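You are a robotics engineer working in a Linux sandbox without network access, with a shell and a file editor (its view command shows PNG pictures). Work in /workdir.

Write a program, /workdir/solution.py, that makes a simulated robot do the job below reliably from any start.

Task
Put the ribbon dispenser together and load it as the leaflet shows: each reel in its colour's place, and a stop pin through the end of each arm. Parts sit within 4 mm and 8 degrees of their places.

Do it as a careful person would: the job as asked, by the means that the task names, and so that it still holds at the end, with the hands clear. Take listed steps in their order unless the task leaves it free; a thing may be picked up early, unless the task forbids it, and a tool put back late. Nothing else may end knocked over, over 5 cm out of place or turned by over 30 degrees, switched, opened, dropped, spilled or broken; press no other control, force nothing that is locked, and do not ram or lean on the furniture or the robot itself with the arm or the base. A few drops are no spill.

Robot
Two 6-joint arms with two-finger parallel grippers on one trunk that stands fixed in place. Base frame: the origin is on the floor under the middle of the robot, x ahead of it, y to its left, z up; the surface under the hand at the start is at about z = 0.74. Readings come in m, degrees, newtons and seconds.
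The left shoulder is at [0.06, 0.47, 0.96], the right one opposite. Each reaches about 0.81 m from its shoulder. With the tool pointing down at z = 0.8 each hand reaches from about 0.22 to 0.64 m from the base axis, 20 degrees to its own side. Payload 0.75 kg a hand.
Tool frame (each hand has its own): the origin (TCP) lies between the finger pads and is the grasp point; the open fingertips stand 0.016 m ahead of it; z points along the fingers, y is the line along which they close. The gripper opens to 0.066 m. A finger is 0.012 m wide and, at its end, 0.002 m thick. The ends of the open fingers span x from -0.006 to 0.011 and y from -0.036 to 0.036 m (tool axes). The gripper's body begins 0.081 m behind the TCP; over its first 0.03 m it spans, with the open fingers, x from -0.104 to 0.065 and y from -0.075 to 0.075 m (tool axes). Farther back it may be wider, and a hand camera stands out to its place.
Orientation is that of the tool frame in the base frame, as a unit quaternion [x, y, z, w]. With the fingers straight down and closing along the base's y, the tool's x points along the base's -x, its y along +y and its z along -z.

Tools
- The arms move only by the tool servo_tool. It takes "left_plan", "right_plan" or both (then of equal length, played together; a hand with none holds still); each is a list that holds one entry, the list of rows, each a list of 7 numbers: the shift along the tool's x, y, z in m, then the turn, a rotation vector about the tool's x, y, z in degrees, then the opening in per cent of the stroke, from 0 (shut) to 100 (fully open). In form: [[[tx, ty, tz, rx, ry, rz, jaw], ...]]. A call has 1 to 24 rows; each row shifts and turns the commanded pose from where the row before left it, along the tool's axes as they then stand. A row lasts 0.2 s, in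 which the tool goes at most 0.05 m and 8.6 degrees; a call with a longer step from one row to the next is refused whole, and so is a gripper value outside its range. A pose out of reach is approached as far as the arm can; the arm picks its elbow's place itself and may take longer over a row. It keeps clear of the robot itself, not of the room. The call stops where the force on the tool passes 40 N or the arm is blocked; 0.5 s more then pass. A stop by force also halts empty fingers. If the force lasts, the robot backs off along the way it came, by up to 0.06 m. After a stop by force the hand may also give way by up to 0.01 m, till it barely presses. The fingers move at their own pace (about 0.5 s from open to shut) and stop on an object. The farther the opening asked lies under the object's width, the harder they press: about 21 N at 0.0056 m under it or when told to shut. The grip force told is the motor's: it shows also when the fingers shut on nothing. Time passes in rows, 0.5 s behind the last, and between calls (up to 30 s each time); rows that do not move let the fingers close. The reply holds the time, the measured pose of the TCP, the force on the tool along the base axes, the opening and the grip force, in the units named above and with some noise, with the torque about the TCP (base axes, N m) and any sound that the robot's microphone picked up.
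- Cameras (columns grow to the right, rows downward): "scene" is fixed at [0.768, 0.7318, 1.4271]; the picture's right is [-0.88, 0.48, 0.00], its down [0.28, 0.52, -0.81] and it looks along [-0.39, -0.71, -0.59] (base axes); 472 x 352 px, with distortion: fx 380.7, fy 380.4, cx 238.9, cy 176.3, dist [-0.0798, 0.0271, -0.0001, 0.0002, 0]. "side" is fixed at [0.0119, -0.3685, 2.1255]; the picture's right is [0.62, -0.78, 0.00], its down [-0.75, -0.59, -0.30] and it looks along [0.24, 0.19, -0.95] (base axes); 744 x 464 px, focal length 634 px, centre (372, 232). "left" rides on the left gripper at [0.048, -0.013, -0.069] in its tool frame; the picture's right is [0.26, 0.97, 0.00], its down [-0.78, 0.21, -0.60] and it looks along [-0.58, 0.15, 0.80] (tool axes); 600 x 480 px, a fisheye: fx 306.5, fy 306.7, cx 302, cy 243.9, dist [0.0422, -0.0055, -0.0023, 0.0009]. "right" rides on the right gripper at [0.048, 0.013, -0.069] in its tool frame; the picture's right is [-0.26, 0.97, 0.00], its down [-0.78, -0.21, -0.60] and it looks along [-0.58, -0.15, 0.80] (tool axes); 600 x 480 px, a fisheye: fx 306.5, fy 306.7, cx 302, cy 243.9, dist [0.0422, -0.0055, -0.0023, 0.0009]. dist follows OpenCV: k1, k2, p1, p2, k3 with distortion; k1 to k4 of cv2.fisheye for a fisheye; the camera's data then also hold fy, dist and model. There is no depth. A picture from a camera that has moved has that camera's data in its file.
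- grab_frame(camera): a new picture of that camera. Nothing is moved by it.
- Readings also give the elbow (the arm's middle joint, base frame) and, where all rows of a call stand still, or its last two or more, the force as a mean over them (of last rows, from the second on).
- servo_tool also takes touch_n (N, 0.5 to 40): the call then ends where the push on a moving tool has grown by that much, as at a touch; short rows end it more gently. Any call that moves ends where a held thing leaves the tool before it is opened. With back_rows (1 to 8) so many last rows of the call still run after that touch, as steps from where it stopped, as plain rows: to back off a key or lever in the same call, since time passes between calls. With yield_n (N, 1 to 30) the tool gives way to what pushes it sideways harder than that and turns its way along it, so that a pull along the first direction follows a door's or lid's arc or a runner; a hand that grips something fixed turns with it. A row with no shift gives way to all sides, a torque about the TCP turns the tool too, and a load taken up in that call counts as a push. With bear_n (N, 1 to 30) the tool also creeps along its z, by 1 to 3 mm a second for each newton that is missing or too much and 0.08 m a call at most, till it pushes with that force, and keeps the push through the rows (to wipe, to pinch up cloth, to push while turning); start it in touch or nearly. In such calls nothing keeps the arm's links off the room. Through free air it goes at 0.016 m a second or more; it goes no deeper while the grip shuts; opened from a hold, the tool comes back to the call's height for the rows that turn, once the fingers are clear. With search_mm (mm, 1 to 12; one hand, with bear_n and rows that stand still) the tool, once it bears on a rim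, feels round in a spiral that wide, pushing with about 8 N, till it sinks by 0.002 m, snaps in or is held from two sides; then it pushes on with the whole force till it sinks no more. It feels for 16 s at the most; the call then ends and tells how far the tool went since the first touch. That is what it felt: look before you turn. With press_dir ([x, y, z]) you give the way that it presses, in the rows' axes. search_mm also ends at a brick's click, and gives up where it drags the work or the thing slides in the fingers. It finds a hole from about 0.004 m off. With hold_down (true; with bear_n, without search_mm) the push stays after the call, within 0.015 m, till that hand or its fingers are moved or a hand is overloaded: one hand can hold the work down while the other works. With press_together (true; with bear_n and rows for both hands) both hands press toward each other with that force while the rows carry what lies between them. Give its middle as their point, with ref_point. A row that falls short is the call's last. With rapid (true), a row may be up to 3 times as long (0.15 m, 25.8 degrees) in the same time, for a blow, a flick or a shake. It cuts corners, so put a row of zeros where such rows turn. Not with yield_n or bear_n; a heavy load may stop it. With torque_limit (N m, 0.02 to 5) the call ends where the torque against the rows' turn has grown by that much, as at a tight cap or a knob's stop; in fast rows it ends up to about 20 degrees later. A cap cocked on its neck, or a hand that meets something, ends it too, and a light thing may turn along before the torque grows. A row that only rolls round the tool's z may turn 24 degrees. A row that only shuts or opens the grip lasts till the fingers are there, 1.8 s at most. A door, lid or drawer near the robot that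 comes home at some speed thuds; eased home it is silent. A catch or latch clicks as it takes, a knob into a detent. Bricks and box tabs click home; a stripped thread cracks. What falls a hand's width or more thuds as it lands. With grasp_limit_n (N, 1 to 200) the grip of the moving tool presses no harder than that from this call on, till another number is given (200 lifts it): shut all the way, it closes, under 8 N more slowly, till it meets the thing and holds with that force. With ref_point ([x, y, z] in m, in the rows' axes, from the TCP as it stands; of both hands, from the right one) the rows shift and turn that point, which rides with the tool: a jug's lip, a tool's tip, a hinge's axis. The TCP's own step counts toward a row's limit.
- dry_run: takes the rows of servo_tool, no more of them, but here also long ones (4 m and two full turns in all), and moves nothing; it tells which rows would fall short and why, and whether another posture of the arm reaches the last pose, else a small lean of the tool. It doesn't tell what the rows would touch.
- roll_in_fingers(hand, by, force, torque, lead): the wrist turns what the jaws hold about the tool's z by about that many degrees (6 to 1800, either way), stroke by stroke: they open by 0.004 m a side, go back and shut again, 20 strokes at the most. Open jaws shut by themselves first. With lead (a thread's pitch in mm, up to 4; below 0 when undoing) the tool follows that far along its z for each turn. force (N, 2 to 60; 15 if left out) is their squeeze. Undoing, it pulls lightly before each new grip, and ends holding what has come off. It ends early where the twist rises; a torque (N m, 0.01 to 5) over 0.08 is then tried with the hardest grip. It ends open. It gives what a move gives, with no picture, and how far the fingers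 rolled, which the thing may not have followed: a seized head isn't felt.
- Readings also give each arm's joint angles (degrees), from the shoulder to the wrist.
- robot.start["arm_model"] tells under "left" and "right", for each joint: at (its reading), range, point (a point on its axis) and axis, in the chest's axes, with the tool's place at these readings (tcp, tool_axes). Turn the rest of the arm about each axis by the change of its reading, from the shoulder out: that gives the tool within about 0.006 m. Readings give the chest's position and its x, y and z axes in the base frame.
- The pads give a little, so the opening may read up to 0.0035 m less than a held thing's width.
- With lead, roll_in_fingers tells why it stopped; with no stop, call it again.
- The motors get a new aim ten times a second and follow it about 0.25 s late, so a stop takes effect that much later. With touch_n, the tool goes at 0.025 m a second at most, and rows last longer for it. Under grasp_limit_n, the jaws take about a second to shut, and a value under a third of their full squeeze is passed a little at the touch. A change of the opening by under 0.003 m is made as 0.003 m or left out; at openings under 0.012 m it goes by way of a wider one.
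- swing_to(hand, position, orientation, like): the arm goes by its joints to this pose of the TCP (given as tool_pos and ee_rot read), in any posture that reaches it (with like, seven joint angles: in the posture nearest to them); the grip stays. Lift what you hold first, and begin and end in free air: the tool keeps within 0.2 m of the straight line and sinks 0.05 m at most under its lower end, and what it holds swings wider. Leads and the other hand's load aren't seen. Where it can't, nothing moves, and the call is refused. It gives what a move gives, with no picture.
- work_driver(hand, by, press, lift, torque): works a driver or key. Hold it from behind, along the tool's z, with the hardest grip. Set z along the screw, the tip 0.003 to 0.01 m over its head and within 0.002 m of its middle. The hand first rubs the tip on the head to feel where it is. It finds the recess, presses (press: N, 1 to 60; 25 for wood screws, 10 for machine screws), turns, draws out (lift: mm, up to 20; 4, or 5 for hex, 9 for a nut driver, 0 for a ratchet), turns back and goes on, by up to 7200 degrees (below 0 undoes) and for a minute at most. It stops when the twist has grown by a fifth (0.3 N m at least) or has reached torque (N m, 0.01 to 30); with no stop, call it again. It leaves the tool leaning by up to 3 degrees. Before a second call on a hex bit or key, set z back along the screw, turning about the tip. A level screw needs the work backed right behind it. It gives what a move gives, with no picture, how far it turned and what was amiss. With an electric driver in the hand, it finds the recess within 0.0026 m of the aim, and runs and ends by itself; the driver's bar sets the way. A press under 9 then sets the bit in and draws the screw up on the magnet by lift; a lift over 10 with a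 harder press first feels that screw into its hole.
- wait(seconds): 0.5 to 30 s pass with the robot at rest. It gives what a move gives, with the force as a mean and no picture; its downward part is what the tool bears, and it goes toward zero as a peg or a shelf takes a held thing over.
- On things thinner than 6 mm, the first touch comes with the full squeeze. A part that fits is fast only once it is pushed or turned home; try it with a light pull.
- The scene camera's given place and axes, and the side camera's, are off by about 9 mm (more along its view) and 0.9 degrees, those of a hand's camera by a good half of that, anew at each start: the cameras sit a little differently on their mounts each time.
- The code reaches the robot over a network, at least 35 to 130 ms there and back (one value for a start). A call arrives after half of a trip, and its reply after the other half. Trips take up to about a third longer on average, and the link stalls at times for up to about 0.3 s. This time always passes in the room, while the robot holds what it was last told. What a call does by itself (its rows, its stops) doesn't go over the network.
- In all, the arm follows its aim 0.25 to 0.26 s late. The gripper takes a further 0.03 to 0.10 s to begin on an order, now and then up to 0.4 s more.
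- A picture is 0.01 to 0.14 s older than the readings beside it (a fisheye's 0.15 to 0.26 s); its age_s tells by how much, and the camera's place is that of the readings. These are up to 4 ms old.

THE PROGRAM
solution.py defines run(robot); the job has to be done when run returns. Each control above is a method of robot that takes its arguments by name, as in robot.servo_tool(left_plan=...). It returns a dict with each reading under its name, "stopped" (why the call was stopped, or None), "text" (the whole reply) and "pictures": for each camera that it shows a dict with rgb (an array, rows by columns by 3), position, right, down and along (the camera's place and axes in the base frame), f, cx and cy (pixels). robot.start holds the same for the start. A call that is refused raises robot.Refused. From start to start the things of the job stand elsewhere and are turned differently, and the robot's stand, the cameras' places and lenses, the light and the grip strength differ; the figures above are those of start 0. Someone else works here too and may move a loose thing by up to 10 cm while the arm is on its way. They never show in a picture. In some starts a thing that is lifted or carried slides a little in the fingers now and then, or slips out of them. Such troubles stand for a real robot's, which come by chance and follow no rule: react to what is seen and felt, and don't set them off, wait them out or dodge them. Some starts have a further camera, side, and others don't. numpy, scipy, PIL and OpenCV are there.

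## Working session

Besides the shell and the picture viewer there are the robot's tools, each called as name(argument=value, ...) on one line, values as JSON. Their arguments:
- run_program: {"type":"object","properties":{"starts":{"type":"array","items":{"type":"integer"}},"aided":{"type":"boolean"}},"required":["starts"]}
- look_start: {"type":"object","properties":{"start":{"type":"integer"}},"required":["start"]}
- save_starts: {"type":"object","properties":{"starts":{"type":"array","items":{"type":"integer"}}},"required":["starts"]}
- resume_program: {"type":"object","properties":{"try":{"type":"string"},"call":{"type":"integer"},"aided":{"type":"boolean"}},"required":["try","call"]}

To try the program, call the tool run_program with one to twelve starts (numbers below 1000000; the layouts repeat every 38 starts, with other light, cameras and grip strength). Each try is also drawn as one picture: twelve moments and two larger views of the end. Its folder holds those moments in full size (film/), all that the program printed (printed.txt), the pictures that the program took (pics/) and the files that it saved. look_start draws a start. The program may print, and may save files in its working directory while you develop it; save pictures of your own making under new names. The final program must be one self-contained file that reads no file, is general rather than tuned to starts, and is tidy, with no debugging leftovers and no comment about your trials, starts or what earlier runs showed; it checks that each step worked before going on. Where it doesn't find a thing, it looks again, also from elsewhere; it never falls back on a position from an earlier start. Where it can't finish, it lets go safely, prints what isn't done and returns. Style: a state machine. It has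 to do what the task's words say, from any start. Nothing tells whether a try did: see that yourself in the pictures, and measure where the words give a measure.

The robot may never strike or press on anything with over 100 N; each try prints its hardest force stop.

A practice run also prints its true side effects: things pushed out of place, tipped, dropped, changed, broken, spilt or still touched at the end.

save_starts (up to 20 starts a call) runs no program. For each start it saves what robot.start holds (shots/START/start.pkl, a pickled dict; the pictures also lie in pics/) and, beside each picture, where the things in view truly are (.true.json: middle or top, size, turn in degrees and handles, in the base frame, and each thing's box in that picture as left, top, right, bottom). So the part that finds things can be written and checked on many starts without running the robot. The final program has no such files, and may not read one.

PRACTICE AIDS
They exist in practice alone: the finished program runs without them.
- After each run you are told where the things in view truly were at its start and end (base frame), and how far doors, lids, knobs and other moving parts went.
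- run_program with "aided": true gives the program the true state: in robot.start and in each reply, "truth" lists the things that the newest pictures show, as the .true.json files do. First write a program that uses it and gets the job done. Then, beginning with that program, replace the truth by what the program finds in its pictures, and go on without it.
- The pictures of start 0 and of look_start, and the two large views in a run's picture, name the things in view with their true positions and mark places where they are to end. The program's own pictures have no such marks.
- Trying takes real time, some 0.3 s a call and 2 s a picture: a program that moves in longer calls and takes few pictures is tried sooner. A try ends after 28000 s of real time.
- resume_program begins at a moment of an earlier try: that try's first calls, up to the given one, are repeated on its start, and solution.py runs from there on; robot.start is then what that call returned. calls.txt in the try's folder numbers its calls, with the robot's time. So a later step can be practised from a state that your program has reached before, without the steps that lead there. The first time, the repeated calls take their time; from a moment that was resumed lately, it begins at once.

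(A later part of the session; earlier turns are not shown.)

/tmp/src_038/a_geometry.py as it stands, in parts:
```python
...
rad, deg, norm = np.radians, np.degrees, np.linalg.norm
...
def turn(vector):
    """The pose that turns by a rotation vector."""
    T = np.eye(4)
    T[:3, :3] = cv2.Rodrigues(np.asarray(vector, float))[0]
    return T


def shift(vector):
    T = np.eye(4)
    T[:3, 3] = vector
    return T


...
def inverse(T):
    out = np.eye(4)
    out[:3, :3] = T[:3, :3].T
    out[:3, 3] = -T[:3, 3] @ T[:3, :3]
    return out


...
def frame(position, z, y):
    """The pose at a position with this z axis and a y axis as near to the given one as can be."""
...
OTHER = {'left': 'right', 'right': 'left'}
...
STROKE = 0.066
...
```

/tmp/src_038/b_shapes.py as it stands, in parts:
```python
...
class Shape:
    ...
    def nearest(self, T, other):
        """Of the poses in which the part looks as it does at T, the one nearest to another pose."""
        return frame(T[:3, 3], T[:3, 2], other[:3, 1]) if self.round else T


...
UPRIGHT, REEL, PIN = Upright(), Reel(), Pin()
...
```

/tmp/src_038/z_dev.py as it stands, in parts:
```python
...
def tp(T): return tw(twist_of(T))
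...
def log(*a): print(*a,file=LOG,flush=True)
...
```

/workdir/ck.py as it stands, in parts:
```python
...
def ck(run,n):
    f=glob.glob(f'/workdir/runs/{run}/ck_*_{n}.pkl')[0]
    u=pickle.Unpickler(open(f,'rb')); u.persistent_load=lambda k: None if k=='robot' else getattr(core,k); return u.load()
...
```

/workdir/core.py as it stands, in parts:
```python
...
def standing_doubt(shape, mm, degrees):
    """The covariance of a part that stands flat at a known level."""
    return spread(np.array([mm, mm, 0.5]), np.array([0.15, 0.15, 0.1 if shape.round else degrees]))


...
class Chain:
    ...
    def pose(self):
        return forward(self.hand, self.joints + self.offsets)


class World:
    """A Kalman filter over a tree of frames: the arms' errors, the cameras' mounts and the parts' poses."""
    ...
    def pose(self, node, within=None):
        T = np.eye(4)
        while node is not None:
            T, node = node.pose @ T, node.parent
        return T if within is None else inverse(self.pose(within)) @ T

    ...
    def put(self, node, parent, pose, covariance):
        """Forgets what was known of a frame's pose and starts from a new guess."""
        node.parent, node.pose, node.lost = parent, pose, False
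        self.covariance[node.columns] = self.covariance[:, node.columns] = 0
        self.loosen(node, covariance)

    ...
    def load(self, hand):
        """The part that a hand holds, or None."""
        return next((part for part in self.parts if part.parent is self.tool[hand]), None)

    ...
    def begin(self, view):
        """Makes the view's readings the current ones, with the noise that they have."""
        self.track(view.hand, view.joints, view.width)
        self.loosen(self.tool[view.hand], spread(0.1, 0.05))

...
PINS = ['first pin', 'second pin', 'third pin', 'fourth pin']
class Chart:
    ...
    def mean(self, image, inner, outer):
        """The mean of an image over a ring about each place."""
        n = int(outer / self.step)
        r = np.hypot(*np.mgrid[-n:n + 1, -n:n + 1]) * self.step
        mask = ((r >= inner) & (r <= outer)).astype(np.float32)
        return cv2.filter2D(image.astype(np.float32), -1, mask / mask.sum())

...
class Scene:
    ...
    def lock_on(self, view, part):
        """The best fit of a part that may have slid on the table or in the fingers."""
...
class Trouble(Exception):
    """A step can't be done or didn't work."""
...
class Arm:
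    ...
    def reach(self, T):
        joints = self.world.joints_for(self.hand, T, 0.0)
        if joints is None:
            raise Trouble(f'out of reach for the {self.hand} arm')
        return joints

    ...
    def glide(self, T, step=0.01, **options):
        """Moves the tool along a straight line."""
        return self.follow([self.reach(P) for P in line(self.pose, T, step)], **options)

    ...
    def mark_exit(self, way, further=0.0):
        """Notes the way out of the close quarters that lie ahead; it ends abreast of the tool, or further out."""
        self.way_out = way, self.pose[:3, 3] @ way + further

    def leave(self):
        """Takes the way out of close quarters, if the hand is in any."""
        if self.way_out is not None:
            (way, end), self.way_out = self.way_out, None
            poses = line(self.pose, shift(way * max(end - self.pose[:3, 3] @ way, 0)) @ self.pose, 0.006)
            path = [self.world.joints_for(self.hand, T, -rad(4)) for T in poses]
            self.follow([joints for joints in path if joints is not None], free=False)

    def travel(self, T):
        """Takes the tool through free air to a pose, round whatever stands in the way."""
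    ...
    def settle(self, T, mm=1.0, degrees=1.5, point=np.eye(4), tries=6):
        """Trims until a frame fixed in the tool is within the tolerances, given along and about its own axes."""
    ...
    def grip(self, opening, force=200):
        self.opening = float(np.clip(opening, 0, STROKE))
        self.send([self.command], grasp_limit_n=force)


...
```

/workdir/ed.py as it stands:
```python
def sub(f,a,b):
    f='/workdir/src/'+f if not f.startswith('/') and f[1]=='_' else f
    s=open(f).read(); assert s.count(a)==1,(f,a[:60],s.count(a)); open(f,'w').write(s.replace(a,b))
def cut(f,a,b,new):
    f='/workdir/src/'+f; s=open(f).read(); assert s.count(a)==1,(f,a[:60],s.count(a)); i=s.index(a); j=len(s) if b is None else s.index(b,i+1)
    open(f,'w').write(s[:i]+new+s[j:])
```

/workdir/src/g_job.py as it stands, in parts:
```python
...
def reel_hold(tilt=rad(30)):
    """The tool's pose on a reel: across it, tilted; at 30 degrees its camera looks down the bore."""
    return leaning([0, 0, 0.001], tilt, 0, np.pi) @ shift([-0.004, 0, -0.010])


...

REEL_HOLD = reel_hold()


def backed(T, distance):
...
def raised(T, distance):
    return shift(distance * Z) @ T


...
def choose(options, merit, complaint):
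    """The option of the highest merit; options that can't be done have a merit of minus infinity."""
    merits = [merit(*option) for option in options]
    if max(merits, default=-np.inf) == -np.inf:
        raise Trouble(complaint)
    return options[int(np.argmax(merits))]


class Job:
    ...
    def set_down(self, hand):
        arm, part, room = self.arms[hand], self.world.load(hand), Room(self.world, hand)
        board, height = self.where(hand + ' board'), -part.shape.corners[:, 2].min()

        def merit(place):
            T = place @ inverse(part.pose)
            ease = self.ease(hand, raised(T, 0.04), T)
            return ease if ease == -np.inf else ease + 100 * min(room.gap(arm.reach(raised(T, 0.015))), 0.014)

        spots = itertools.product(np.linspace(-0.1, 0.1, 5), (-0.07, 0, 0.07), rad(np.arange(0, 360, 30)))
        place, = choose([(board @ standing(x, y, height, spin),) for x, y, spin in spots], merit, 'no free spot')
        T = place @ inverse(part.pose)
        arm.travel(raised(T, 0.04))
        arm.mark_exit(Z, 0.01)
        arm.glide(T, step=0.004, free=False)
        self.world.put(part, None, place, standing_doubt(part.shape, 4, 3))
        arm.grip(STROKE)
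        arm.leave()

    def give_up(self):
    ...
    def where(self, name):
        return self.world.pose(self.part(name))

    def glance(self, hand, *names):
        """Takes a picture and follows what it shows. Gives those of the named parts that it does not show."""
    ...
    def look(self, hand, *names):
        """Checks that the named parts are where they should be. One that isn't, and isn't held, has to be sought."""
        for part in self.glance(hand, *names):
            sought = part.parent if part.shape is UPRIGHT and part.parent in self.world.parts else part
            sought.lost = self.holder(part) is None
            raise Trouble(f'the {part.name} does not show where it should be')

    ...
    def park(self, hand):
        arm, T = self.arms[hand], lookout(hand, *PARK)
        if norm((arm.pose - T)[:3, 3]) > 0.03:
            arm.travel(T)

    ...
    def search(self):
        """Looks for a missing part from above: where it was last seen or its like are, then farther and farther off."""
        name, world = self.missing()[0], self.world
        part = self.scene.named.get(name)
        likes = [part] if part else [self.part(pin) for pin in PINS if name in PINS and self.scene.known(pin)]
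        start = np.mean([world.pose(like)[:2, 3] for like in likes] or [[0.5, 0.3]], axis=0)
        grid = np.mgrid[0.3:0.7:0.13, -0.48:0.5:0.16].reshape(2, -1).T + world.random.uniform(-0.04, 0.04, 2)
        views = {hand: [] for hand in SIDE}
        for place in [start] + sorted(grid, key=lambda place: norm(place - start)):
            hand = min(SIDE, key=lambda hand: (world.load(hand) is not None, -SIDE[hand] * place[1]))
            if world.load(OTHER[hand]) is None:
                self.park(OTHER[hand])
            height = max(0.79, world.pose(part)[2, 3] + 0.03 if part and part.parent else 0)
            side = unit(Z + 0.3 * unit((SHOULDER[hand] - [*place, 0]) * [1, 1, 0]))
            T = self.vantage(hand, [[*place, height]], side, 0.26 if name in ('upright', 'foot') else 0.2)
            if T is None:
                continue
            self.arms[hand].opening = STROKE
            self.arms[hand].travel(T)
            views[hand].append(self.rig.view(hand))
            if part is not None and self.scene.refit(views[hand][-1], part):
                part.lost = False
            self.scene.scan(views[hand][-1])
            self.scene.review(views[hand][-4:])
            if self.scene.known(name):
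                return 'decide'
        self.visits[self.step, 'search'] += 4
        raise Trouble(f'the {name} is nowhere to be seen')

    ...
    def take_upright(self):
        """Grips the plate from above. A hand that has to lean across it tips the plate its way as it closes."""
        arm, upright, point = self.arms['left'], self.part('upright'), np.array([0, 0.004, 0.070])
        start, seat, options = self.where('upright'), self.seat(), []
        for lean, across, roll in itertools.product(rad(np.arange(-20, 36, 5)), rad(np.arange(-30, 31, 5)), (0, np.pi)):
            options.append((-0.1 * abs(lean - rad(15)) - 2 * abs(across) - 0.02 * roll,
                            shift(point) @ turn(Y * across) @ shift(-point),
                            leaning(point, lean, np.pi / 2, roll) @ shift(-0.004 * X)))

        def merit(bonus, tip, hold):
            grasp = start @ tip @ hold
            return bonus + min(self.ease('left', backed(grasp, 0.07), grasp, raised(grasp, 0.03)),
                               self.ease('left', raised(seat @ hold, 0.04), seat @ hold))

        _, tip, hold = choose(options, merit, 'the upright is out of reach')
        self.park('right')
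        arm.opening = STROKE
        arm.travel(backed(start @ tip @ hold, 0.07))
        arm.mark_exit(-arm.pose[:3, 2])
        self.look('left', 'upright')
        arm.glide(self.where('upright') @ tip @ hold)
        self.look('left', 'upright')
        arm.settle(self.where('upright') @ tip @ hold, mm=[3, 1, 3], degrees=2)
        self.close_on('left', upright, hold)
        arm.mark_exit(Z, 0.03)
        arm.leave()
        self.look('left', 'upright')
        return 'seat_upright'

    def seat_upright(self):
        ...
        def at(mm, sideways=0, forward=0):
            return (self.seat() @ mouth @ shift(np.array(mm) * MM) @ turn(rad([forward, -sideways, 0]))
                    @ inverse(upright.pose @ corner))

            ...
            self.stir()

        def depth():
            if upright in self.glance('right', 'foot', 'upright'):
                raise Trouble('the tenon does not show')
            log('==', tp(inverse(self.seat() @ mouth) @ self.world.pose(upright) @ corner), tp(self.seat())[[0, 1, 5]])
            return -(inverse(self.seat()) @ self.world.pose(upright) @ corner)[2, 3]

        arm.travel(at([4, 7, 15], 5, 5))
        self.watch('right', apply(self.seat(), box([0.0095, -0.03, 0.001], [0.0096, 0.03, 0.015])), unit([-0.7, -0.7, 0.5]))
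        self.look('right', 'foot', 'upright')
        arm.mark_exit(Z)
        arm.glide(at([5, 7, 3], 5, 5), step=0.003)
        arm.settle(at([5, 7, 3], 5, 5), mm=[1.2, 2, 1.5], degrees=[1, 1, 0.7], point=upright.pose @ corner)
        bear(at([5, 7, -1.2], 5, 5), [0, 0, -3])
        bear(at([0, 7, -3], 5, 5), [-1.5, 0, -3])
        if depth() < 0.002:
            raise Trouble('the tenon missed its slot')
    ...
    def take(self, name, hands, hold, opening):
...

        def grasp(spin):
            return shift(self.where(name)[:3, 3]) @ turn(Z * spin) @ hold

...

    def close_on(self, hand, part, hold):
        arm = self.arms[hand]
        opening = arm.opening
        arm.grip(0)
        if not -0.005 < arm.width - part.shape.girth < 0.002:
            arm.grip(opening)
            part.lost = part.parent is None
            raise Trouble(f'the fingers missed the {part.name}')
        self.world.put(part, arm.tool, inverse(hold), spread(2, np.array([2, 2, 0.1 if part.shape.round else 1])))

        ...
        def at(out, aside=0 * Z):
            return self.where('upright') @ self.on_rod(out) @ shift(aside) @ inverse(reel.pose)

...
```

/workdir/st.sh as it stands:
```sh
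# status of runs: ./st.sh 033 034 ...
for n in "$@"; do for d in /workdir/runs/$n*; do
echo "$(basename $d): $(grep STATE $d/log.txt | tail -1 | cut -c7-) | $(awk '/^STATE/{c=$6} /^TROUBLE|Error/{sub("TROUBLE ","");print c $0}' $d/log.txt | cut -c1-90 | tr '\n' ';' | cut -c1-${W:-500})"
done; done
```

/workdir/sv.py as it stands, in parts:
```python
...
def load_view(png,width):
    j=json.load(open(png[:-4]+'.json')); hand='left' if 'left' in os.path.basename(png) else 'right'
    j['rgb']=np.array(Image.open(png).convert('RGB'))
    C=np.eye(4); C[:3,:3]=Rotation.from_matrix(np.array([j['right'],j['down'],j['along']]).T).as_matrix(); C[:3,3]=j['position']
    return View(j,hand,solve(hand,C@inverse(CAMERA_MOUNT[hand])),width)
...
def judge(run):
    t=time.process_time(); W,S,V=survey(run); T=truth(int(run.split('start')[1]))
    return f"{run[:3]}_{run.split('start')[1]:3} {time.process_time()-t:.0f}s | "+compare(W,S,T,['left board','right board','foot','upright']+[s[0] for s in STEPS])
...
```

```bash
cd /workdir && cat ck.py | head -30; cat > t27.py <<'EOF'
from sv import *
job=ck('038_start17',61); W=job.world; S=job.scene; up=S.named['upright']
print(sorted(os.listdir('runs/038_start17/pics'))[8:16])
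v=load_view('runs/038_start17/pics/078_left.png',W.chain['left'].width); v.joints=W.chain['left'].joints; W.begin(v)
p0=up.pose.copy()
_f=World.fit
def fit(s,*a,**k):
    f=_f(s,*a,**k); print('  fit',round(f.support,2),round(f.evidence),round(f.surprise,1),(f.twist*[1000,1000,1000,57.3,57.3,57.3]).round(1)); return f
World.fit=fit
for i in range(4):
    C=W.covariance.copy(); f=S.lock_on(v,up); W.covariance=C; print('best',round(f.support,2))
EOF
OMP_NUM_THREADS=1 python3 t27.py
```

```text
import core,pickle,glob,sys
from core import *
import numpy as np
np.set_printoptions(suppress=True,linewidth=200,precision=2)
def sd(C): s=np.sqrt(np.abs(np.diag(C))); return np.r_[s[:3]*1000,deg(s[3:])].round(2)
def tw(t): return np.r_[t[:3]*1000,deg(t[3:])].round(2)
def tp(T): return tw(twist_of(T))
core.log=print; core.tp=tp; core.sd=sd
def ck(run,n):
    f=glob.glob(f'/workdir/runs/{run}/ck_*_{n}.pkl')[0]
    u=pickle.Unpickler(open(f,'rb')); u.persistent_load=lambda k: None if k=='robot' else getattr(core,k); return u.load()
def why(job,hand,q,width=None):
    """nearest obstacle and ball"""
    W=job.world; R=Room(W,hand,width); balls=R.body(hand,q,R.balls)
    H=np.maximum.reduceat(np.c_[balls[:,:3],np.ones(len(balls))]@R.planes.T,R.starts,axis=1)-balls[:,3:]
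    names=['table','trunk']+['fence']*len(W.fences)+[p.name for p in W.parts if p.parent is not W.tool[hand] for _ in p.shape.solids]
    i,j=np.unravel_index(H.argmin(),H.shape); arm=(cdist(balls[:,:3],R.far[:,:3])-balls[:,3:]-R.far[:,3]).min()
    return f'{names[j]} {H[i,j]*1000:.1f} ball {(R.balls[i]*1000).round() if i<len(R.balls) else "arm"} other arm {arm*1000:.0f}'
['009_left.json', '009_left.png', '013_left.json', '013_left.png', '017_left.json', '017_left.png', '021_left.json', '021_left.png']
  fit 0.37 22 10.3 [ 2.8  5.  -1.1 -0.4  2.1  0.8]
  fit 0.37 22 9.9 [ 4.8  5.7 -1.   0.2  0.6  0.8]
  fit 0.55 16 17.7 [  4.4   4.1 -19.3   8.6  -1.9   0.1]
  fit 0.85 18 7.1 [ -2.3   1.4 -34.5   2.6   1.6   0.7]
best 0.85
  fit 0.32 22 9.5 [ 3.2  3.4 -2.2 -2.5  1.7  0.9]
  fit 0.37 22 9.9 [ 4.8  5.7 -1.1  0.2  0.6  0.8]
  fit 0.61 17 20.8 [  3.6   2.5 -23.1   5.6  -1.5   0.3]
  fit 0.74 17 4.9 [  0.8   2.1 -28.7   4.3   0.4   0.5]
best 0.74
  fit 0.31 22 11.4 [ 4.4  4.4 -1.7 -1.3  0.9  0.7]
  fit 0.37 22 9.6 [ 4.6  5.7 -1.1  0.2  0.7  0.8]
  fit 0.62 17 19.6 [  3.2   4.4 -21.8   8.6  -0.5   0.1]
  fit 0.69 17 5.4 [  3.8  -1.9 -28.4  -0.5  -1.6   0.3]
best 0.69
  fit 0.33 22 9.3 [ 3.   3.4 -2.4 -2.5  1.7  0.8]
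  fit 0.44 22 10.9 [3.  7.6 1.9 3.  2.2 0.8]
  fit 0.6 18 24.8 [  1.5  -1.1 -26.6   0.7   0.    0.6]
  fit 0.71 17 4.9 [  1.1   1.7 -28.7   3.8   0.2   0.5]
best 0.71
```

```bash
cd /workdir && cat > e_tmp.py <<'EOF'
from ed import *
# search
sub('g_job.py','''        grid = np.mgrid[0.3:0.7:0.13, -0.48:0.5:0.16].reshape(2, -1).T + world.random.uniform(-0.04, 0.04, 2)
''','''        grid = np.mgrid[0.25:0.7:0.11, -0.48:0.5:0.16].reshape(2, -1).T + world.random.uniform(-0.03, 0.03, 2)
''')
sub('g_job.py','''        start = np.mean([world.pose(like)[:2, 3] for like in likes] or [[0.5, 0.3]], axis=0)
''','''        start = np.mean([world.pose(like)[:2, 3] for like in likes] or [[0.5, -0.3 if name in PINS else 0.3]], axis=0)
''')
# take along own axis
cut('g_job.py','        def grasp(spin):','    def close_on(','''        def grasp(spin, height=0.0):
            return self.where(name) @ shift(height * Z) @ turn(Z * spin) @ hold

        def merit(hand, spin):
            T, arm = grasp(spin), self.arms[hand]
            ease = self.ease(hand, grasp(spin, 0.05), T)
            if ease == -np.inf or rooms[hand].gap(arm.reach(T)) < 0.002:
                return -np.inf
            gap = rooms[hand].gap(arm.reach(grasp(spin, 0.012)))
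            return ease + 40 * min(gap, 0.015) - 2 * hands.index(hand) - 0.05 * abs(arm.reach(T)[5])

        hand, spin = choose(list(itertools.product(hands, rad(np.arange(0, 360, 10)))), merit, f'the {name} is out of reach')
        arm = self.arms[hand]
        self.park(OTHER[hand])
        arm.opening = opening
        arm.travel(grasp(spin, 0.05))
        arm.mark_exit(self.where(name)[:3, 2], -0.01)
        self.look(hand, name)
        arm.glide(grasp(spin, 0.022))
        arm.settle(grasp(spin, 0.022), mm=2.5, degrees=3)
        arm.glide(grasp(spin), step=0.005)
        arm.settle(grasp(spin), mm=[1.2, 2, 1.2] if part.shape is REEL else 1.0, degrees=3, tries=5)
        self.close_on(hand, part, hold)
        arm.leave()
        self.look(hand, name)
        log('in hand', tp(hold @ part.pose), arm.width)

''')
# upright slide
sub('g_job.py','''        self.close_on('left', upright, hold)
        arm.mark_exit(Z, 0.03)
        arm.leave()
        self.look('left', 'upright')
        return 'seat_upright'
''','''        stood = self.where('upright')
        self.close_on('left', upright, hold)
        arm.mark_exit(Z, 0.03)
        arm.leave()
        self.look('left', 'upright')
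        log('in hand', tp(hold @ upright.pose), arm.width)
        if self.hangs_loosely():
            arm.glide(raised(arm.pose, min((stood - self.where('upright'))[2, 3], 0)), step=0.004, free=False)
            self.let_go('left', stood)
            raise Trouble('the upright has slid in the fingers')
        return 'seat_upright'

    def hangs_loosely(self):
        """Whether the upright has slid so far that the fingers hold it only by its top."""
        return inverse(self.part('upright').pose)[2, 3] > UPRIGHT_GRIP[2] + 0.016
''')
sub('g_job.py','''        arm, upright, point = self.arms['left'], self.part('upright'), np.array([0, 0.004, 0.070])
''','''        arm, upright, point = self.arms['left'], self.part('upright'), UPRIGHT_GRIP
''')
sub('g_job.py','''REEL_HOLD = reel_hold()
''','''REEL_HOLD = reel_hold()
UPRIGHT_GRIP = np.array([0, 0.004, 0.070])
''')
sub('g_job.py','''        arm.travel(at([4, 7, 15], 5, 5))
''','''        arm.travel(at([4, 7, 45], 5, 5))
        self.look('left', 'upright')
        if self.hangs_loosely():
            return 'put_down'
        arm.glide(at([4, 7, 15], 5, 5))
''')
sub('g_job.py','''        arm.mark_exit(Z, 0.01)
        arm.glide(T, step=0.004, free=False)
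        self.world.put(part, None, place, standing_doubt(part.shape, 4, 3))
        arm.grip(STROKE)
        arm.leave()
''','''        self.glance(hand, part.name)
        arm.mark_exit(Z)
        arm.glide(place @ inverse(part.pose), step=0.004, free=False)
        self.let_go(hand, place)

    def let_go(self, hand, place):
        """Opens a hand whose load stands at a place, and lifts it clear."""
        arm, part = self.arms[hand], self.world.load(hand)
        self.world.put(part, None, place, standing_doubt(part.shape, 4, 3))
        arm.grip(STROKE)
        arm.mark_exit(Z, 0.05)
        arm.leave()
''')
sub('b_shapes.py','''        return frame(T[:3, 3], T[:3, 2], other[:3, 1]) if self.round else T
''','''        return frame(T[:3, 3], T[:3, 2], other[:3, 1]) if self.round else T
''')
EOF
python3 e_tmp.py && python3 build.py && cat exp.py && python3 build.py exp.py && python3 -c "import solution" && grep -n "def frame" -A8 src/a_geometry.py
```

```text
def run(robot):
    job=load(robot); drive(job)
74:def frame(position, z, y):
75-    """The pose at a position with this z axis and a y axis as near to the given one as can be."""
76-    z = unit(z)
77-    y = unit(y - z * (z @ y))
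78-    T = shift(position)
79-    T[:3, :3] = np.c_[np.cross(y, z), y, z]
80-    return T
81-
82-
```

run_program(starts=[11,6,12,7,9,14,19,21])

```text
start 11: the program ran to its end; ended at 1126 s after 589 calls; force stops 0; side effects: none; picture: runs/040_start11/film.png
truly, at the start (base frame, m): dispenser foot middle [0.468, 0.046, 0.754], turned -8.0 degrees; dispenser upright middle [0.498, 0.348, 0.81], turned -89.0 degrees; ribbon reel middle [0.387, 0.432, 0.77], turned -89.0 degrees; ribbon reel middle [0.307, -0.371, 0.77], turned -90.0 degrees; ribbon reel middle [0.263, 0.34, 0.767], turned -51.0 degrees; ribbon reel middle [0.391, -0.371, 0.77], turned -90.0 degrees; ribbon reel middle [0.305, 0.259, 0.77], turned -89.0 degrees; ribbon reel middle [0.307, -0.199, 0.77], turned -90.0 degrees; ribbon reel middle [0.303, 0.431, 0.77], turned -89.0 degrees; ribbon reel middle [0.389, 0.26, 0.77], turned -89.0 degrees; ribbon reel middle [0.419, -0.286, 0.77], turned 101.0 degrees; ribbon reel middle [0.391, -0.199, 0.77], turned -90.0 degrees; stop pin middle [0.53, -0.21, 0.761], turned -90.0 degrees; stop pin middle [0.53, -0.26, 0.761], turned -90.0 degrees; stop pin middle [0.53, -0.31, 0.761], turned -90.0 degrees; stop pin middle [0.53, -0.36, 0.761], turned -90.0 degrees
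truly, at the end (base frame, m): dispenser foot middle [0.36, 0.006, 0.754], turned -85.0 degrees; dispenser upright middle [0.36, 0.007, 0.814], turned -85.0 degrees; ribbon reel middle [0.309, 0.023, 0.81], turned -175.0 degrees; ribbon reel middle [0.306, 0.049, 0.81], turned 5.0 degrees; ribbon reel middle [0.263, 0.34, 0.767], turned -51.0 degrees; ribbon reel middle [0.313, -0.02, 0.81], turned 5.0 degrees; ribbon reel middle [0.315, -0.045, 0.81], turned -174.0 degrees; ribbon reel middle [0.306, -0.199, 0.77], turned -90.0 degrees; ribbon reel middle [0.408, 0.033, 0.855], turned -175.0 degrees; ribbon reel middle [0.406, 0.057, 0.855], turned -175.0 degrees; ribbon reel middle [0.412, -0.01, 0.855], turned -175.0 degrees; ribbon reel middle [0.414, -0.035, 0.855], turned 5.0 degrees; stop pin middle [0.529, -0.211, 0.761], turned -90.0 degrees; stop pin middle [0.404, 0.078, 0.864], turned 28.0 degrees; stop pin middle [0.529, -0.311, 0.761], turned -90.0 degrees; stop pin middle [0.416, -0.056, 0.864], turned 35.0 degrees
undone: ['red', 'purple', 'third pin', 'fourth pin']

start 6: the program ran to its end; ended at 1452 s after 771 calls; force stops 0; side effects: none; picture: runs/040_start6/film.png
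truly, at the start (base frame, m): dispenser foot middle [0.557, -0.001, 0.754], turned -171.0 degrees; dispenser upright middle [0.507, 0.279, 0.81], turned -90.0 degrees; ribbon reel middle [0.397, 0.365, 0.77], turned -90.0 degrees; ribbon reel middle [0.324, -0.471, 0.77], turned -88.0 degrees; ribbon reel middle [0.313, 0.278, 0.77], turned -90.0 degrees; ribbon reel middle [0.408, -0.469, 0.77], turned -88.0 degrees; ribbon reel middle [0.313, 0.192, 0.77], turned -90.0 degrees; ribbon reel middle [0.319, -0.299, 0.77], turned -88.0 degrees; ribbon reel middle [0.313, 0.364, 0.77], turned -90.0 degrees; ribbon reel middle [0.397, 0.193, 0.77], turned -90.0 degrees; ribbon reel middle [0.377, -0.391, 0.77], turned -23.0 degrees; ribbon reel middle [0.403, -0.297, 0.77], turned -88.0 degrees; stop pin middle [0.542, -0.303, 0.761], turned -88.0 degrees; stop pin middle [0.544, -0.353, 0.761], turned -88.0 degrees; stop pin middle [0.545, -0.403, 0.761], turned -88.0 degrees; stop pin middle [0.547, -0.453, 0.761], turned -88.0 degrees
truly, at the end (base frame, m): dispenser foot middle [0.361, -0.003, 0.754], turned -89.0 degrees; dispenser upright middle [0.361, -0.003, 0.814], turned -89.0 degrees; ribbon reel middle [0.31, 0.017, 0.81], turned -179.0 degrees; ribbon reel middle [0.31, 0.042, 0.81], turned -179.0 degrees; ribbon reel middle [0.309, 0.067, 0.81], turned -179.0 degrees; ribbon reel middle [0.312, -0.026, 0.81], turned 1.0 degrees; ribbon reel middle [0.312, -0.051, 0.81], turned -179.0 degrees; ribbon reel middle [0.312, -0.076, 0.81], turned 1.0 degrees; ribbon reel middle [0.411, 0.019, 0.855], turned -179.0 degrees; ribbon reel middle [0.41, 0.044, 0.855], turned -179.0 degrees; ribbon reel middle [0.411, -0.024, 0.855], turned 1.0 degrees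; ribbon reel middle [0.412, -0.049, 0.855], turned 1.0 degrees; stop pin middle [0.41, 0.065, 0.864], turned 24.0 degrees; stop pin middle [0.313, -0.098, 0.819], turned -46.0 degrees; stop pin middle [0.309, 0.089, 0.819], turned 44.0 degrees; reel and pin board middle [0.438, -0.382, 0.749], turned -89.0 degrees
undone: []

start 12: the program ran to its end; ended at 1609 s after 897 calls; force stops 0; side effects: none; picture: runs/040_start12/film.png
truly, at the start (base frame, m): dispenser foot middle [0.508, -0.1, 0.754], turned -59.0 degrees; dispenser upright middle [0.542, 0.247, 0.81], turned -89.0 degrees; ribbon reel middle [0.43, 0.331, 0.77], turned -89.0 degrees; ribbon reel middle [0.348, -0.462, 0.77], turned -92.0 degrees; ribbon reel middle [0.322, 0.256, 0.77], turned 105.0 degrees; ribbon reel middle [0.432, -0.466, 0.771], turned -92.0 degrees; ribbon reel middle [0.35, 0.157, 0.77], turned -89.0 degrees; ribbon reel middle [0.356, -0.291, 0.77], turned -92.0 degrees; ribbon reel middle [0.346, 0.329, 0.77], turned -89.0 degrees; ribbon reel middle [0.434, 0.159, 0.77], turned -89.0 degrees; ribbon reel middle [0.38, -0.378, 0.77], turned 109.0 degrees; ribbon reel middle [0.44, -0.294, 0.77], turned -92.0 degrees; stop pin middle [0.578, -0.311, 0.761], turned -92.0 degrees; stop pin middle [0.576, -0.361, 0.761], turned -92.0 degrees; stop pin middle [0.574, -0.411, 0.761], turned -92.0 degrees; stop pin middle [0.572, -0.461, 0.761], turned -92.0 degrees
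truly, at the end (base frame, m): dispenser foot middle [0.404, -0.011, 0.754], turned -85.0 degrees; dispenser upright middle [0.404, -0.011, 0.814], turned -85.0 degrees; ribbon reel middle [0.352, 0.007, 0.81], turned -175.0 degrees; ribbon reel middle [0.35, 0.032, 0.81], turned -175.0 degrees; ribbon reel middle [0.348, 0.057, 0.81], turned 5.0 degrees; ribbon reel middle [0.356, -0.036, 0.81], turned 5.0 degrees; ribbon reel middle [0.358, -0.061, 0.81], turned -175.0 degrees; ribbon reel middle [0.36, -0.086, 0.81], turned 5.0 degrees; ribbon reel middle [0.452, 0.015, 0.855], turned -175.0 degrees; ribbon reel middle [0.45, 0.04, 0.855], turned -175.0 degrees; ribbon reel middle [0.455, -0.028, 0.855], turned -175.0 degrees; ribbon reel middle [0.457, -0.054, 0.855], turned 5.0 degrees; stop pin middle [0.347, 0.079, 0.819], turned -46.0 degrees; stop pin middle [0.459, -0.074, 0.864], turned 21.0 degrees; stop pin middle [0.448, 0.061, 0.864], turned -48.0 degrees; stop pin middle [0.361, -0.107, 0.819], turned -38.0 degrees
undone: []

start 7: the program ran to its end; ended at 1475 s after 814 calls; force stops 0; side effects: none; picture: runs/040_start7/film.png
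truly, at the start (base frame, m): dispenser foot middle [0.457, 0.042, 0.754], turned -167.0 degrees; dispenser upright middle [0.493, 0.36, 0.81], turned -91.0 degrees; ribbon reel middle [0.385, 0.449, 0.77], turned -91.0 degrees; ribbon reel middle [0.299, -0.33, 0.77], turned -97.0 degrees; ribbon reel middle [0.299, 0.364, 0.77], turned -91.0 degrees; ribbon reel middle [0.382, -0.34, 0.77], turned -97.0 degrees; ribbon reel middle [0.297, 0.278, 0.77], turned -91.0 degrees; ribbon reel middle [0.321, -0.159, 0.77], turned -97.0 degrees; ribbon reel middle [0.301, 0.45, 0.77], turned -91.0 degrees; ribbon reel middle [0.381, 0.277, 0.77], turned -91.0 degrees; ribbon reel middle [0.402, -0.265, 0.77], turned -150.0 degrees; ribbon reel middle [0.404, -0.17, 0.77], turned -97.0 degrees; stop pin middle [0.541, -0.198, 0.761], turned -97.0 degrees; stop pin middle [0.534, -0.248, 0.761], turned -97.0 degrees; stop pin middle [0.528, -0.297, 0.761], turned -97.0 degrees; stop pin middle [0.522, -0.347, 0.761], turned -97.0 degrees
truly, at the end (base frame, m): dispenser foot middle [0.356, 0.008, 0.754], turned -92.0 degrees; dispenser upright middle [0.356, 0.008, 0.814], turned -92.0 degrees; ribbon reel middle [0.306, 0.031, 0.81], turned 178.0 degrees; ribbon reel middle [0.307, 0.056, 0.81], turned -2.0 degrees; ribbon reel middle [0.308, 0.081, 0.81], turned 178.0 degrees; ribbon reel middle [0.305, -0.012, 0.81], turned -2.0 degrees; ribbon reel middle [0.304, -0.037, 0.81], turned 179.0 degrees; ribbon reel middle [0.304, -0.062, 0.81], turned -1.0 degrees; ribbon reel middle [0.406, 0.028, 0.855], turned 178.0 degrees; ribbon reel middle [0.407, 0.054, 0.855], turned 178.0 degrees; ribbon reel middle [0.405, -0.015, 0.855], turned 178.0 degrees; ribbon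 reel middle [0.404, -0.04, 0.855], turned -2.0 degrees; stop pin middle [0.407, 0.074, 0.864], turned 3.0 degrees; stop pin middle [0.404, -0.061, 0.864], turned 2.0 degrees; stop pin middle [0.308, 0.103, 0.819], turned 22.0 degrees; reel board middle [0.417, 0.362, 0.749], turned -91.0 degrees
undone: []

start 9: the program ran to its end; ended at 1510 s after 847 calls; force stops 0; side effects: none; picture: runs/040_start9/film.png
truly, at the start (base frame, m): dispenser foot middle [0.439, 0.035, 0.754], turned 161.0 degrees; dispenser upright middle [0.489, 0.306, 0.81], turned -87.0 degrees; ribbon reel middle [0.375, 0.386, 0.77], turned -87.0 degrees; ribbon reel middle [0.307, -0.421, 0.77], turned -90.0 degrees; ribbon reel middle [0.325, 0.295, 0.77], turned 159.0 degrees; ribbon reel middle [0.391, -0.421, 0.77], turned -90.0 degrees; ribbon reel middle [0.299, 0.211, 0.77], turned -87.0 degrees; ribbon reel middle [0.307, -0.249, 0.77], turned -90.0 degrees; ribbon reel middle [0.291, 0.382, 0.77], turned -87.0 degrees; ribbon reel middle [0.383, 0.215, 0.77], turned -87.0 degrees; ribbon reel middle [0.355, -0.334, 0.77], turned -55.0 degrees; ribbon reel middle [0.391, -0.249, 0.77], turned -90.0 degrees; stop pin middle [0.53, -0.26, 0.761], turned -90.0 degrees; stop pin middle [0.53, -0.31, 0.761], turned -90.0 degrees; stop pin middle [0.53, -0.36, 0.761], turned -90.0 degrees; stop pin middle [0.53, -0.41, 0.761], turned -90.0 degrees
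truly, at the end (base frame, m): dispenser foot middle [0.352, 0.001, 0.754], turned 90.0 degrees; dispenser upright middle [0.352, 0.001, 0.814], turned -90.0 degrees; ribbon reel middle [0.302, 0.022, 0.81], turned -180.0 degrees; ribbon reel middle [0.302, 0.047, 0.81], turned 0.0 degrees; ribbon reel middle [0.302, 0.072, 0.81], turned -180.0 degrees; ribbon reel middle [0.303, -0.021, 0.81], turned 0.0 degrees; ribbon reel middle [0.303, -0.047, 0.81], turned 0.0 degrees; ribbon reel middle [0.303, -0.072, 0.81], turned 0.0 degrees; ribbon reel middle [0.402, 0.022, 0.855], turned -180.0 degrees; ribbon reel middle [0.402, 0.047, 0.855], turned -180.0 degrees; ribbon reel middle [0.402, -0.021, 0.855], turned 0.0 degrees; ribbon reel middle [0.403, -0.046, 0.855], turned 1.0 degrees; stop pin middle [0.403, -0.067, 0.864], turned -59.0 degrees; stop pin middle [0.402, 0.068, 0.864], turned -60.0 degrees; stop pin middle [0.302, 0.093, 0.819], turned -60.0 degrees; stop pin middle [0.304, -0.093, 0.819], turned 31.0 degrees
undone: []

start 14: the program did not end by itself; ended at 57 s after 32 calls; force stops 0; side effects: none; picture: runs/040_start14/film.png
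truly, at the start (base frame, m): dispenser foot middle [0.482, 0.059, 0.754], turned -162.0 degrees; dispenser upright middle [0.507, 0.321, 0.81], turned -91.0 degrees; ribbon reel middle [0.398, 0.409, 0.77], turned -91.0 degrees; ribbon reel middle [0.316, -0.434, 0.77], turned -86.0 degrees; ribbon reel middle [0.346, 0.326, 0.77], turned -101.0 degrees; ribbon reel middle [0.399, -0.428, 0.77], turned -86.0 degrees; ribbon reel middle [0.311, 0.239, 0.77], turned -91.0 degrees; ribbon reel middle [0.304, -0.262, 0.77], turned -86.0 degrees; ribbon reel middle [0.314, 0.411, 0.77], turned -91.0 degrees; ribbon reel middle [0.395, 0.237, 0.77], turned -91.0 degrees; ribbon reel middle [0.45, -0.339, 0.77], turned 40.0 degrees; ribbon reel middle [0.387, -0.256, 0.77], turned -86.0 degrees; stop pin middle [0.527, -0.257, 0.761], turned -86.0 degrees; stop pin middle [0.53, -0.307, 0.761], turned -86.0 degrees; stop pin middle [0.534, -0.357, 0.761], turned -86.0 degrees; stop pin middle [0.537, -0.407, 0.761], turned -86.0 degrees
truly, at the end (base frame, m): dispenser foot middle [0.482, 0.059, 0.754], turned -162.0 degrees; dispenser upright middle [0.507, 0.321, 0.81], turned -91.0 degrees; ribbon reel middle [0.398, 0.409, 0.77], turned -91.0 degrees; ribbon reel middle [0.316, -0.434, 0.77], turned -86.0 degrees; ribbon reel middle [0.346, 0.326, 0.77], turned -101.0 degrees; ribbon reel middle [0.399, -0.428, 0.77], turned -86.0 degrees; ribbon reel middle [0.311, 0.239, 0.77], turned -91.0 degrees; ribbon reel middle [0.304, -0.262, 0.77], turned -86.0 degrees; ribbon reel middle [0.314, 0.411, 0.77], turned -91.0 degrees; ribbon reel middle [0.395, 0.237, 0.77], turned -91.0 degrees; ribbon reel middle [0.45, -0.339, 0.77], turned 40.0 degrees; ribbon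 reel middle [0.387, -0.256, 0.77], turned -86.0 degrees; stop pin middle [0.527, -0.257, 0.761], turned -86.0 degrees; stop pin middle [0.53, -0.307, 0.761], turned -86.0 degrees; stop pin middle [0.534, -0.357, 0.761], turned -86.0 degrees; stop pin middle [0.537, -0.407, 0.761], turned -86.0 degrees

start 19: the program ran to its end; ended at 1534 s after 794 calls; force stops 0; side effects: none; picture: runs/040_start19/film.png
truly, at the start (base frame, m): dispenser foot middle [0.445, -0.007, 0.754], turned -171.0 degrees; dispenser upright middle [0.63, 0.279, 0.806], turned 106.0 degrees; ribbon reel middle [0.415, 0.376, 0.77], turned -91.0 degrees; ribbon reel middle [0.298, -0.401, 0.77], turned -92.0 degrees; ribbon reel middle [0.298, 0.279, 0.77], turned -14.0 degrees; ribbon reel middle [0.382, -0.404, 0.77], turned -92.0 degrees; ribbon reel middle [0.327, 0.206, 0.77], turned -91.0 degrees; ribbon reel middle [0.305, -0.229, 0.77], turned -92.0 degrees; ribbon reel middle [0.331, 0.378, 0.77], turned -91.0 degrees; ribbon reel middle [0.411, 0.204, 0.77], turned -91.0 degrees; ribbon reel middle [0.302, -0.315, 0.77], turned -92.0 degrees; ribbon reel middle [0.389, -0.232, 0.77], turned -92.0 degrees; stop pin middle [0.527, -0.248, 0.761], turned -92.0 degrees; stop pin middle [0.525, -0.298, 0.761], turned -92.0 degrees; stop pin middle [0.523, -0.348, 0.761], turned -92.0 degrees; stop pin middle [0.522, -0.398, 0.761], turned -92.0 degrees
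truly, at the end (base frame, m): dispenser foot middle [0.366, -0.004, 0.754], turned -92.0 degrees; dispenser upright middle [0.366, -0.004, 0.814], turned -92.0 degrees; ribbon reel middle [0.317, 0.019, 0.81], turned 178.0 degrees; ribbon reel middle [0.318, 0.044, 0.81], turned -2.0 degrees; ribbon reel middle [0.319, 0.07, 0.81], turned -2.0 degrees; ribbon reel middle [0.315, -0.024, 0.81], turned -2.0 degrees; ribbon reel middle [0.314, -0.049, 0.81], turned 178.0 degrees; ribbon reel middle [0.314, -0.074, 0.81], turned -2.0 degrees; ribbon reel middle [0.417, 0.016, 0.855], turned 178.0 degrees; ribbon reel middle [0.418, 0.041, 0.855], turned 178.0 degrees; ribbon reel middle [0.416, -0.027, 0.855], turned -2.0 degrees; ribbon reel middle [0.414, -0.053, 0.855], turned -2.0 degrees; stop pin middle [0.32, 0.091, 0.819], turned 5.0 degrees; stop pin middle [0.414, -0.073, 0.864], turned -65.0 degrees; stop pin middle [0.418, 0.062, 0.864], turned -64.0 degrees; reel and pin board middle [0.417, -0.321, 0.749], turned -92.0 degrees
undone: []

start 21: the program ran to its end; ended at 1461 s after 786 calls; force stops 0; side effects: none; picture: runs/040_start21/film.png
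truly, at the start (base frame, m): dispenser foot middle [0.455, -0.104, 0.754], turned -83.0 degrees; dispenser upright middle [0.485, 0.247, 0.81], turned -89.0 degrees; ribbon reel middle [0.373, 0.331, 0.77], turned -89.0 degrees; ribbon reel middle [0.296, -0.455, 0.77], turned -93.0 degrees; ribbon reel middle [0.337, 0.242, 0.77], turned -126.0 degrees; ribbon reel middle [0.38, -0.459, 0.77], turned -93.0 degrees; ribbon reel middle [0.292, 0.157, 0.77], turned -89.0 degrees; ribbon reel middle [0.304, -0.283, 0.77], turned -93.0 degrees; ribbon reel middle [0.289, 0.329, 0.77], turned -89.0 degrees; ribbon reel middle [0.376, 0.159, 0.77], turned -89.0 degrees; ribbon reel middle [0.3, -0.369, 0.77], turned -93.0 degrees; ribbon reel middle [0.388, -0.287, 0.77], turned -93.0 degrees; stop pin middle [0.527, -0.305, 0.761], turned -93.0 degrees; stop pin middle [0.524, -0.355, 0.761], turned -93.0 degrees; stop pin middle [0.522, -0.405, 0.761], turned -93.0 degrees; stop pin middle [0.519, -0.455, 0.761], turned -93.0 degrees
truly, at the end (base frame, m): dispenser foot middle [0.355, -0.017, 0.754], turned -87.0 degrees; dispenser upright middle [0.355, -0.017, 0.814], turned -87.0 degrees; ribbon reel middle [0.304, 0.002, 0.81], turned -177.0 degrees; ribbon reel middle [0.303, 0.027, 0.81], turned 3.0 degrees; ribbon reel middle [0.301, 0.052, 0.81], turned -177.0 degrees; ribbon reel middle [0.306, -0.041, 0.81], turned 3.0 degrees; ribbon reel middle [0.307, -0.066, 0.81], turned -177.0 degrees; ribbon reel middle [0.308, -0.091, 0.81], turned 3.0 degrees; ribbon reel middle [0.404, 0.007, 0.855], turned -177.0 degrees; ribbon reel middle [0.403, 0.032, 0.855], turned -177.0 degrees; ribbon reel middle [0.406, -0.036, 0.855], turned 3.0 degrees; ribbon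 reel middle [0.407, -0.061, 0.855], turned 3.0 degrees; stop pin middle [0.401, 0.053, 0.864], turned 20.0 degrees; stop pin middle [0.3, 0.074, 0.819], turned 30.0 degrees; stop pin middle [0.309, -0.113, 0.819], turned -49.0 degrees; stop pin middle [0.408, -0.082, 0.864], turned 45.0 degrees
undone: []
```

```bash
cd /workdir && W=150 ./st.sh 040; tail -5 runs/040_start14/printed.txt; tail -5 runs/040_start14/log.txt | cut -c1-200; ls runs/040_start14
```

```text
040_start11: None 10 at call 589, t=1125.6, cpu=104 | 125,take_reel 1 the teal does not show where it should be;572,take_reel 10 the red is out of reach;573,take_reel 10 the red is out of reach;574,take_r
040_start12: None 13 at call 897, t=1609.4, cpu=149 | 
040_start14: survey 0 at call 1, t=1.1, cpu=1 | 
040_start19: None 13 at call 794, t=1533.7, cpu=126 | 33,place_foot 0 the foot does not show where it should be;
040_start21: None 13 at call 786, t=1460.9, cpu=128 | 536,take_reel 10 the red does not show where it should be;
040_start6: None 13 at call 771, t=1451.9, cpu=138 | 
040_start7: None 13 at call 814, t=1475.1, cpu=121 | 58,seat_upright 0 the tenon missed its slot;
040_start9: None 13 at call 847, t=1510.3, cpu=140 | 586,take_reel 11 the purple does not show where it should be;
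  view 27 r right tool:0.92/24/1 brown:0.92/5/4 teal:1.00/9/3
   [28] 48.9 servo r n=11  p=[0.376, -0.079, 1.0192] F=[-6.3, -8.7, -2.8] w=0.0299  
  view 30 r right tool:0.99/24/3 brown:0.86/31/2 purple:0.93/31/2 teal:1.00/32/2 blue:0.97/32/3 pink:0.98/27/2 green:0.94/32/1 orange:0.92/30/0
   [31] 56.1 servo r n=24  p=[0.2524, -0.4259, 1.0499] F=[2.2, 2.0, 3.2] w=0.0299  
   [32] 57.0 servo r n=1  p=[0.252, -0.4292, 1.0486] F=[3.2, 0.0, 3.1] w=0.0299  
calls.txt
ck_1.1_0.3391_0.3276_1.pkl
film
film.png
log.txt
o0007.jpg
o0010.jpg
o0013.jpg
o0016.jpg
o0021.jpg
o0024.jpg
o0027.jpg
o0030.jpg
pics
printed.txt
solution.py
```

```bash
cd /workdir && cat runs/040_start14/printed.txt | head; tail -4 runs/040_start14/calls.txt | cut -c1-200; free -m; (time OMP_NUM_THREADS=1 timeout 200 /usr/bin/time -v python3 sv.py 040_start14) 2>&1 | grep -v "^\s*[A-LN-Z]" | head -30
```

```text
29 49.9 s wait
30 50.0 s grab_frame
31 56.1 s servo_tool
32 57.0 s servo_tool
               total        used        free      shared  buff/cache   available
Mem:            3984         360        3209          13         649        3624
Swap:              0           0           0
timeout: failed to run command ‘/usr/bin/time’: No such file or directory

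real	0m0.007s
user	0m0.001s
sys	0m0.003s
```

```bash
cd /workdir && cat > t27.py <<'EOF'
from sv import *
import resource
def mem(): return resource.getrusage(resource.RUSAGE_SELF).ru_maxrss//1024
for n in ('find_foot','find_boards','find_upright','scan'):
    def w(f,n=n):
        def g(*a): t=time.process_time(); r=f(*a); print(n,mem(),'MB',round(time.process_time()-t,1)); return r
        return g
    setattr(Scene,n,w(getattr(Scene,n)))
print(judge('040_start14'))
EOF
OMP_NUM_THREADS=1 timeout 200 python3 t27.py; sed -n 1,95p src/c_vision.py
```

```text
scan 212 MB 0.9
scan 239 MB 0.6
scan 241 MB 0.1
scan 249 MB 0.2
scan 317 MB 0.4
scan 350 MB 0.5
scan 352 MB 0.2
scan 375 MB 0.4
find_foot 493 MB 1.9
find_boards 506 MB 0.4
find_upright 594 MB 3.2
040_14  10s | 


# ---------------------------------------------------------------- pictures

class View:
    """A picture from a hand's fisheye camera, with that arm's joint angles and opening."""

    def __init__(self, picture, hand, joints, width):
        self.hand, self.joints, self.width = hand, joints, width
        self.rgb = picture['rgb']
        self.lab = cv2.cvtColor(self.rgb.astype(np.float32) / 255, cv2.COLOR_RGB2Lab)
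        self.centre = np.float32([picture['cx'], picture['cy']])
        self.focal, self.lens = np.float32([picture['f'], picture['fy']]), np.float32([*picture['dist'][::-1], 1])
        self.size = np.array(self.rgb.shape[1::-1])
        self.ridges = {}

    def project(self, points):
        """Pixels of points given in the camera's frame."""
        off = np.hypot(points[..., 0], points[..., 1]) + 1e-12
        angle = np.minimum(np.arctan2(off, points[..., 2]), 1.6)
        return self.centre + self.focal * points[..., :2] * (angle * np.polyval(self.lens, angle ** 2) / off)[..., None]

    def inside(self, pixels):
        return (((pixels > 6) & (pixels < self.size - 7)).all(-1)
                & (norm((pixels - self.centre) / self.focal, axis=-1) < 1.08))

    def sample(self, image, pixels):
        """Values of an image at a two-dimensional array of pixels."""
        pixels = pixels.astype(np.float32)
        return cv2.remap(image, pixels[..., 0], pixels[..., 1], cv2.INTER_LINEAR, borderMode=cv2.BORDER_REPLICATE)

    def cells(self, points, tangents):
        """Where in the ridge maps some edge samples fall: direction, row and column."""
        pixels = self.project(points)
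        ahead = self.project(points + 5e-4 * tangents) - pixels
        direction = np.round(np.arctan2(ahead[..., 0], -ahead[..., 1]) / (np.pi / 8)).astype(int) % 8
        u, v = np.clip(pixels + 0.5, 0, self.size - 1).astype(int).transpose(2, 0, 1)
        return direction, v, u

    def channels(self, shape):
        """The image in which a shape's edges are sought: the dark fingers need no colour."""
        if isinstance(shape, Fingers):
            return np.dstack([self.rgb.max(2).clip(50, 130).astype(np.float32)] * 3) / 3
        return self.lab * np.float32([1, 1.5, 1.5])

    def ridge_maps(self, shape, blur):
        """For eight directions of an edge's normal: how surely such an edge runs within about blur pixels."""
        key = isinstance(shape, Fingers)
        if (key, 0) not in self.ridges:
            image = cv2.GaussianBlur(self.channels(shape), (0, 0), 1.0)
            gx, gy = (cv2.Sobel(image, -1, *order) / 8 for order in ((1, 0), (0, 1)))
            xx, xy, yy = (gx * gx).sum(2), (gx * gy).sum(2), (gy * gy).sum(2)
            direction, strength = np.arctan2(2 * xy, xx - yy), (xx + yy) / (xx + yy + 4.0)
            self.ridges[key, 0] = [strength * np.maximum(np.cos(direction - k * np.pi / 4), 0) ** 2 for k in range(8)]
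        if (key, blur) not in self.ridges:
            disc = cv2.getStructuringElement(cv2.MORPH_ELLIPSE, (2 * blur - 1,) * 2)
            self.ridges[key, blur] = np.array([cv2.GaussianBlur(cv2.dilate(m, disc), (0, 0), 0.6 * blur)
                                               for m in self.ridges[key, 0]])
        return self.ridges[key, blur]


def behind(points, T, planes, shrink):
    """Which points a convex solid at the pose T hides from an eye at the origin."""
    normals = planes[:, :3] @ T[:3, :3].T
    start = planes[:, 3] - normals @ T[:3, 3] + shrink
    end = points @ normals.T + start
    cut = start / (start - end + 1e-15)
    enter = np.where((start > 0) & (end <= 0), cut, 0).max(1)
    leave = np.where((start <= 0) & (end > 0), cut, 1).min(1)
    return (enter < leave) & ~((start > 0) & (end > 0)).any(1)


class Screens:
    """What may hide things from a camera: convex solids and balls, in the camera's frame."""

    def __init__(self, solids, balls):
        self.solids, self.balls = solids, balls

    def hide(self, points):
        hidden = np.zeros(len(points), bool)
        for T, planes, shrink in self.solids:
            hidden |= behind(points, T, planes, shrink)
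        if len(self.balls):
            depth = self.balls[:, :3] @ unit(points).T
            miss = (self.balls[:, :3] ** 2).sum(1)[:, None] - depth ** 2
            hidden |= ((miss < self.balls[:, 3:] ** 2) & (depth > 0) & (depth < norm(points, axis=1))).any(0)
        return hidden


class Outline:
    """The samples of a shape's edges that a view should show if the shape is at T in the camera's frame."""

    def __init__(self, view, shape, T, screens):
        self.view, self.shape = view, shape
        eye = inverse(T)[:3, 3]
```

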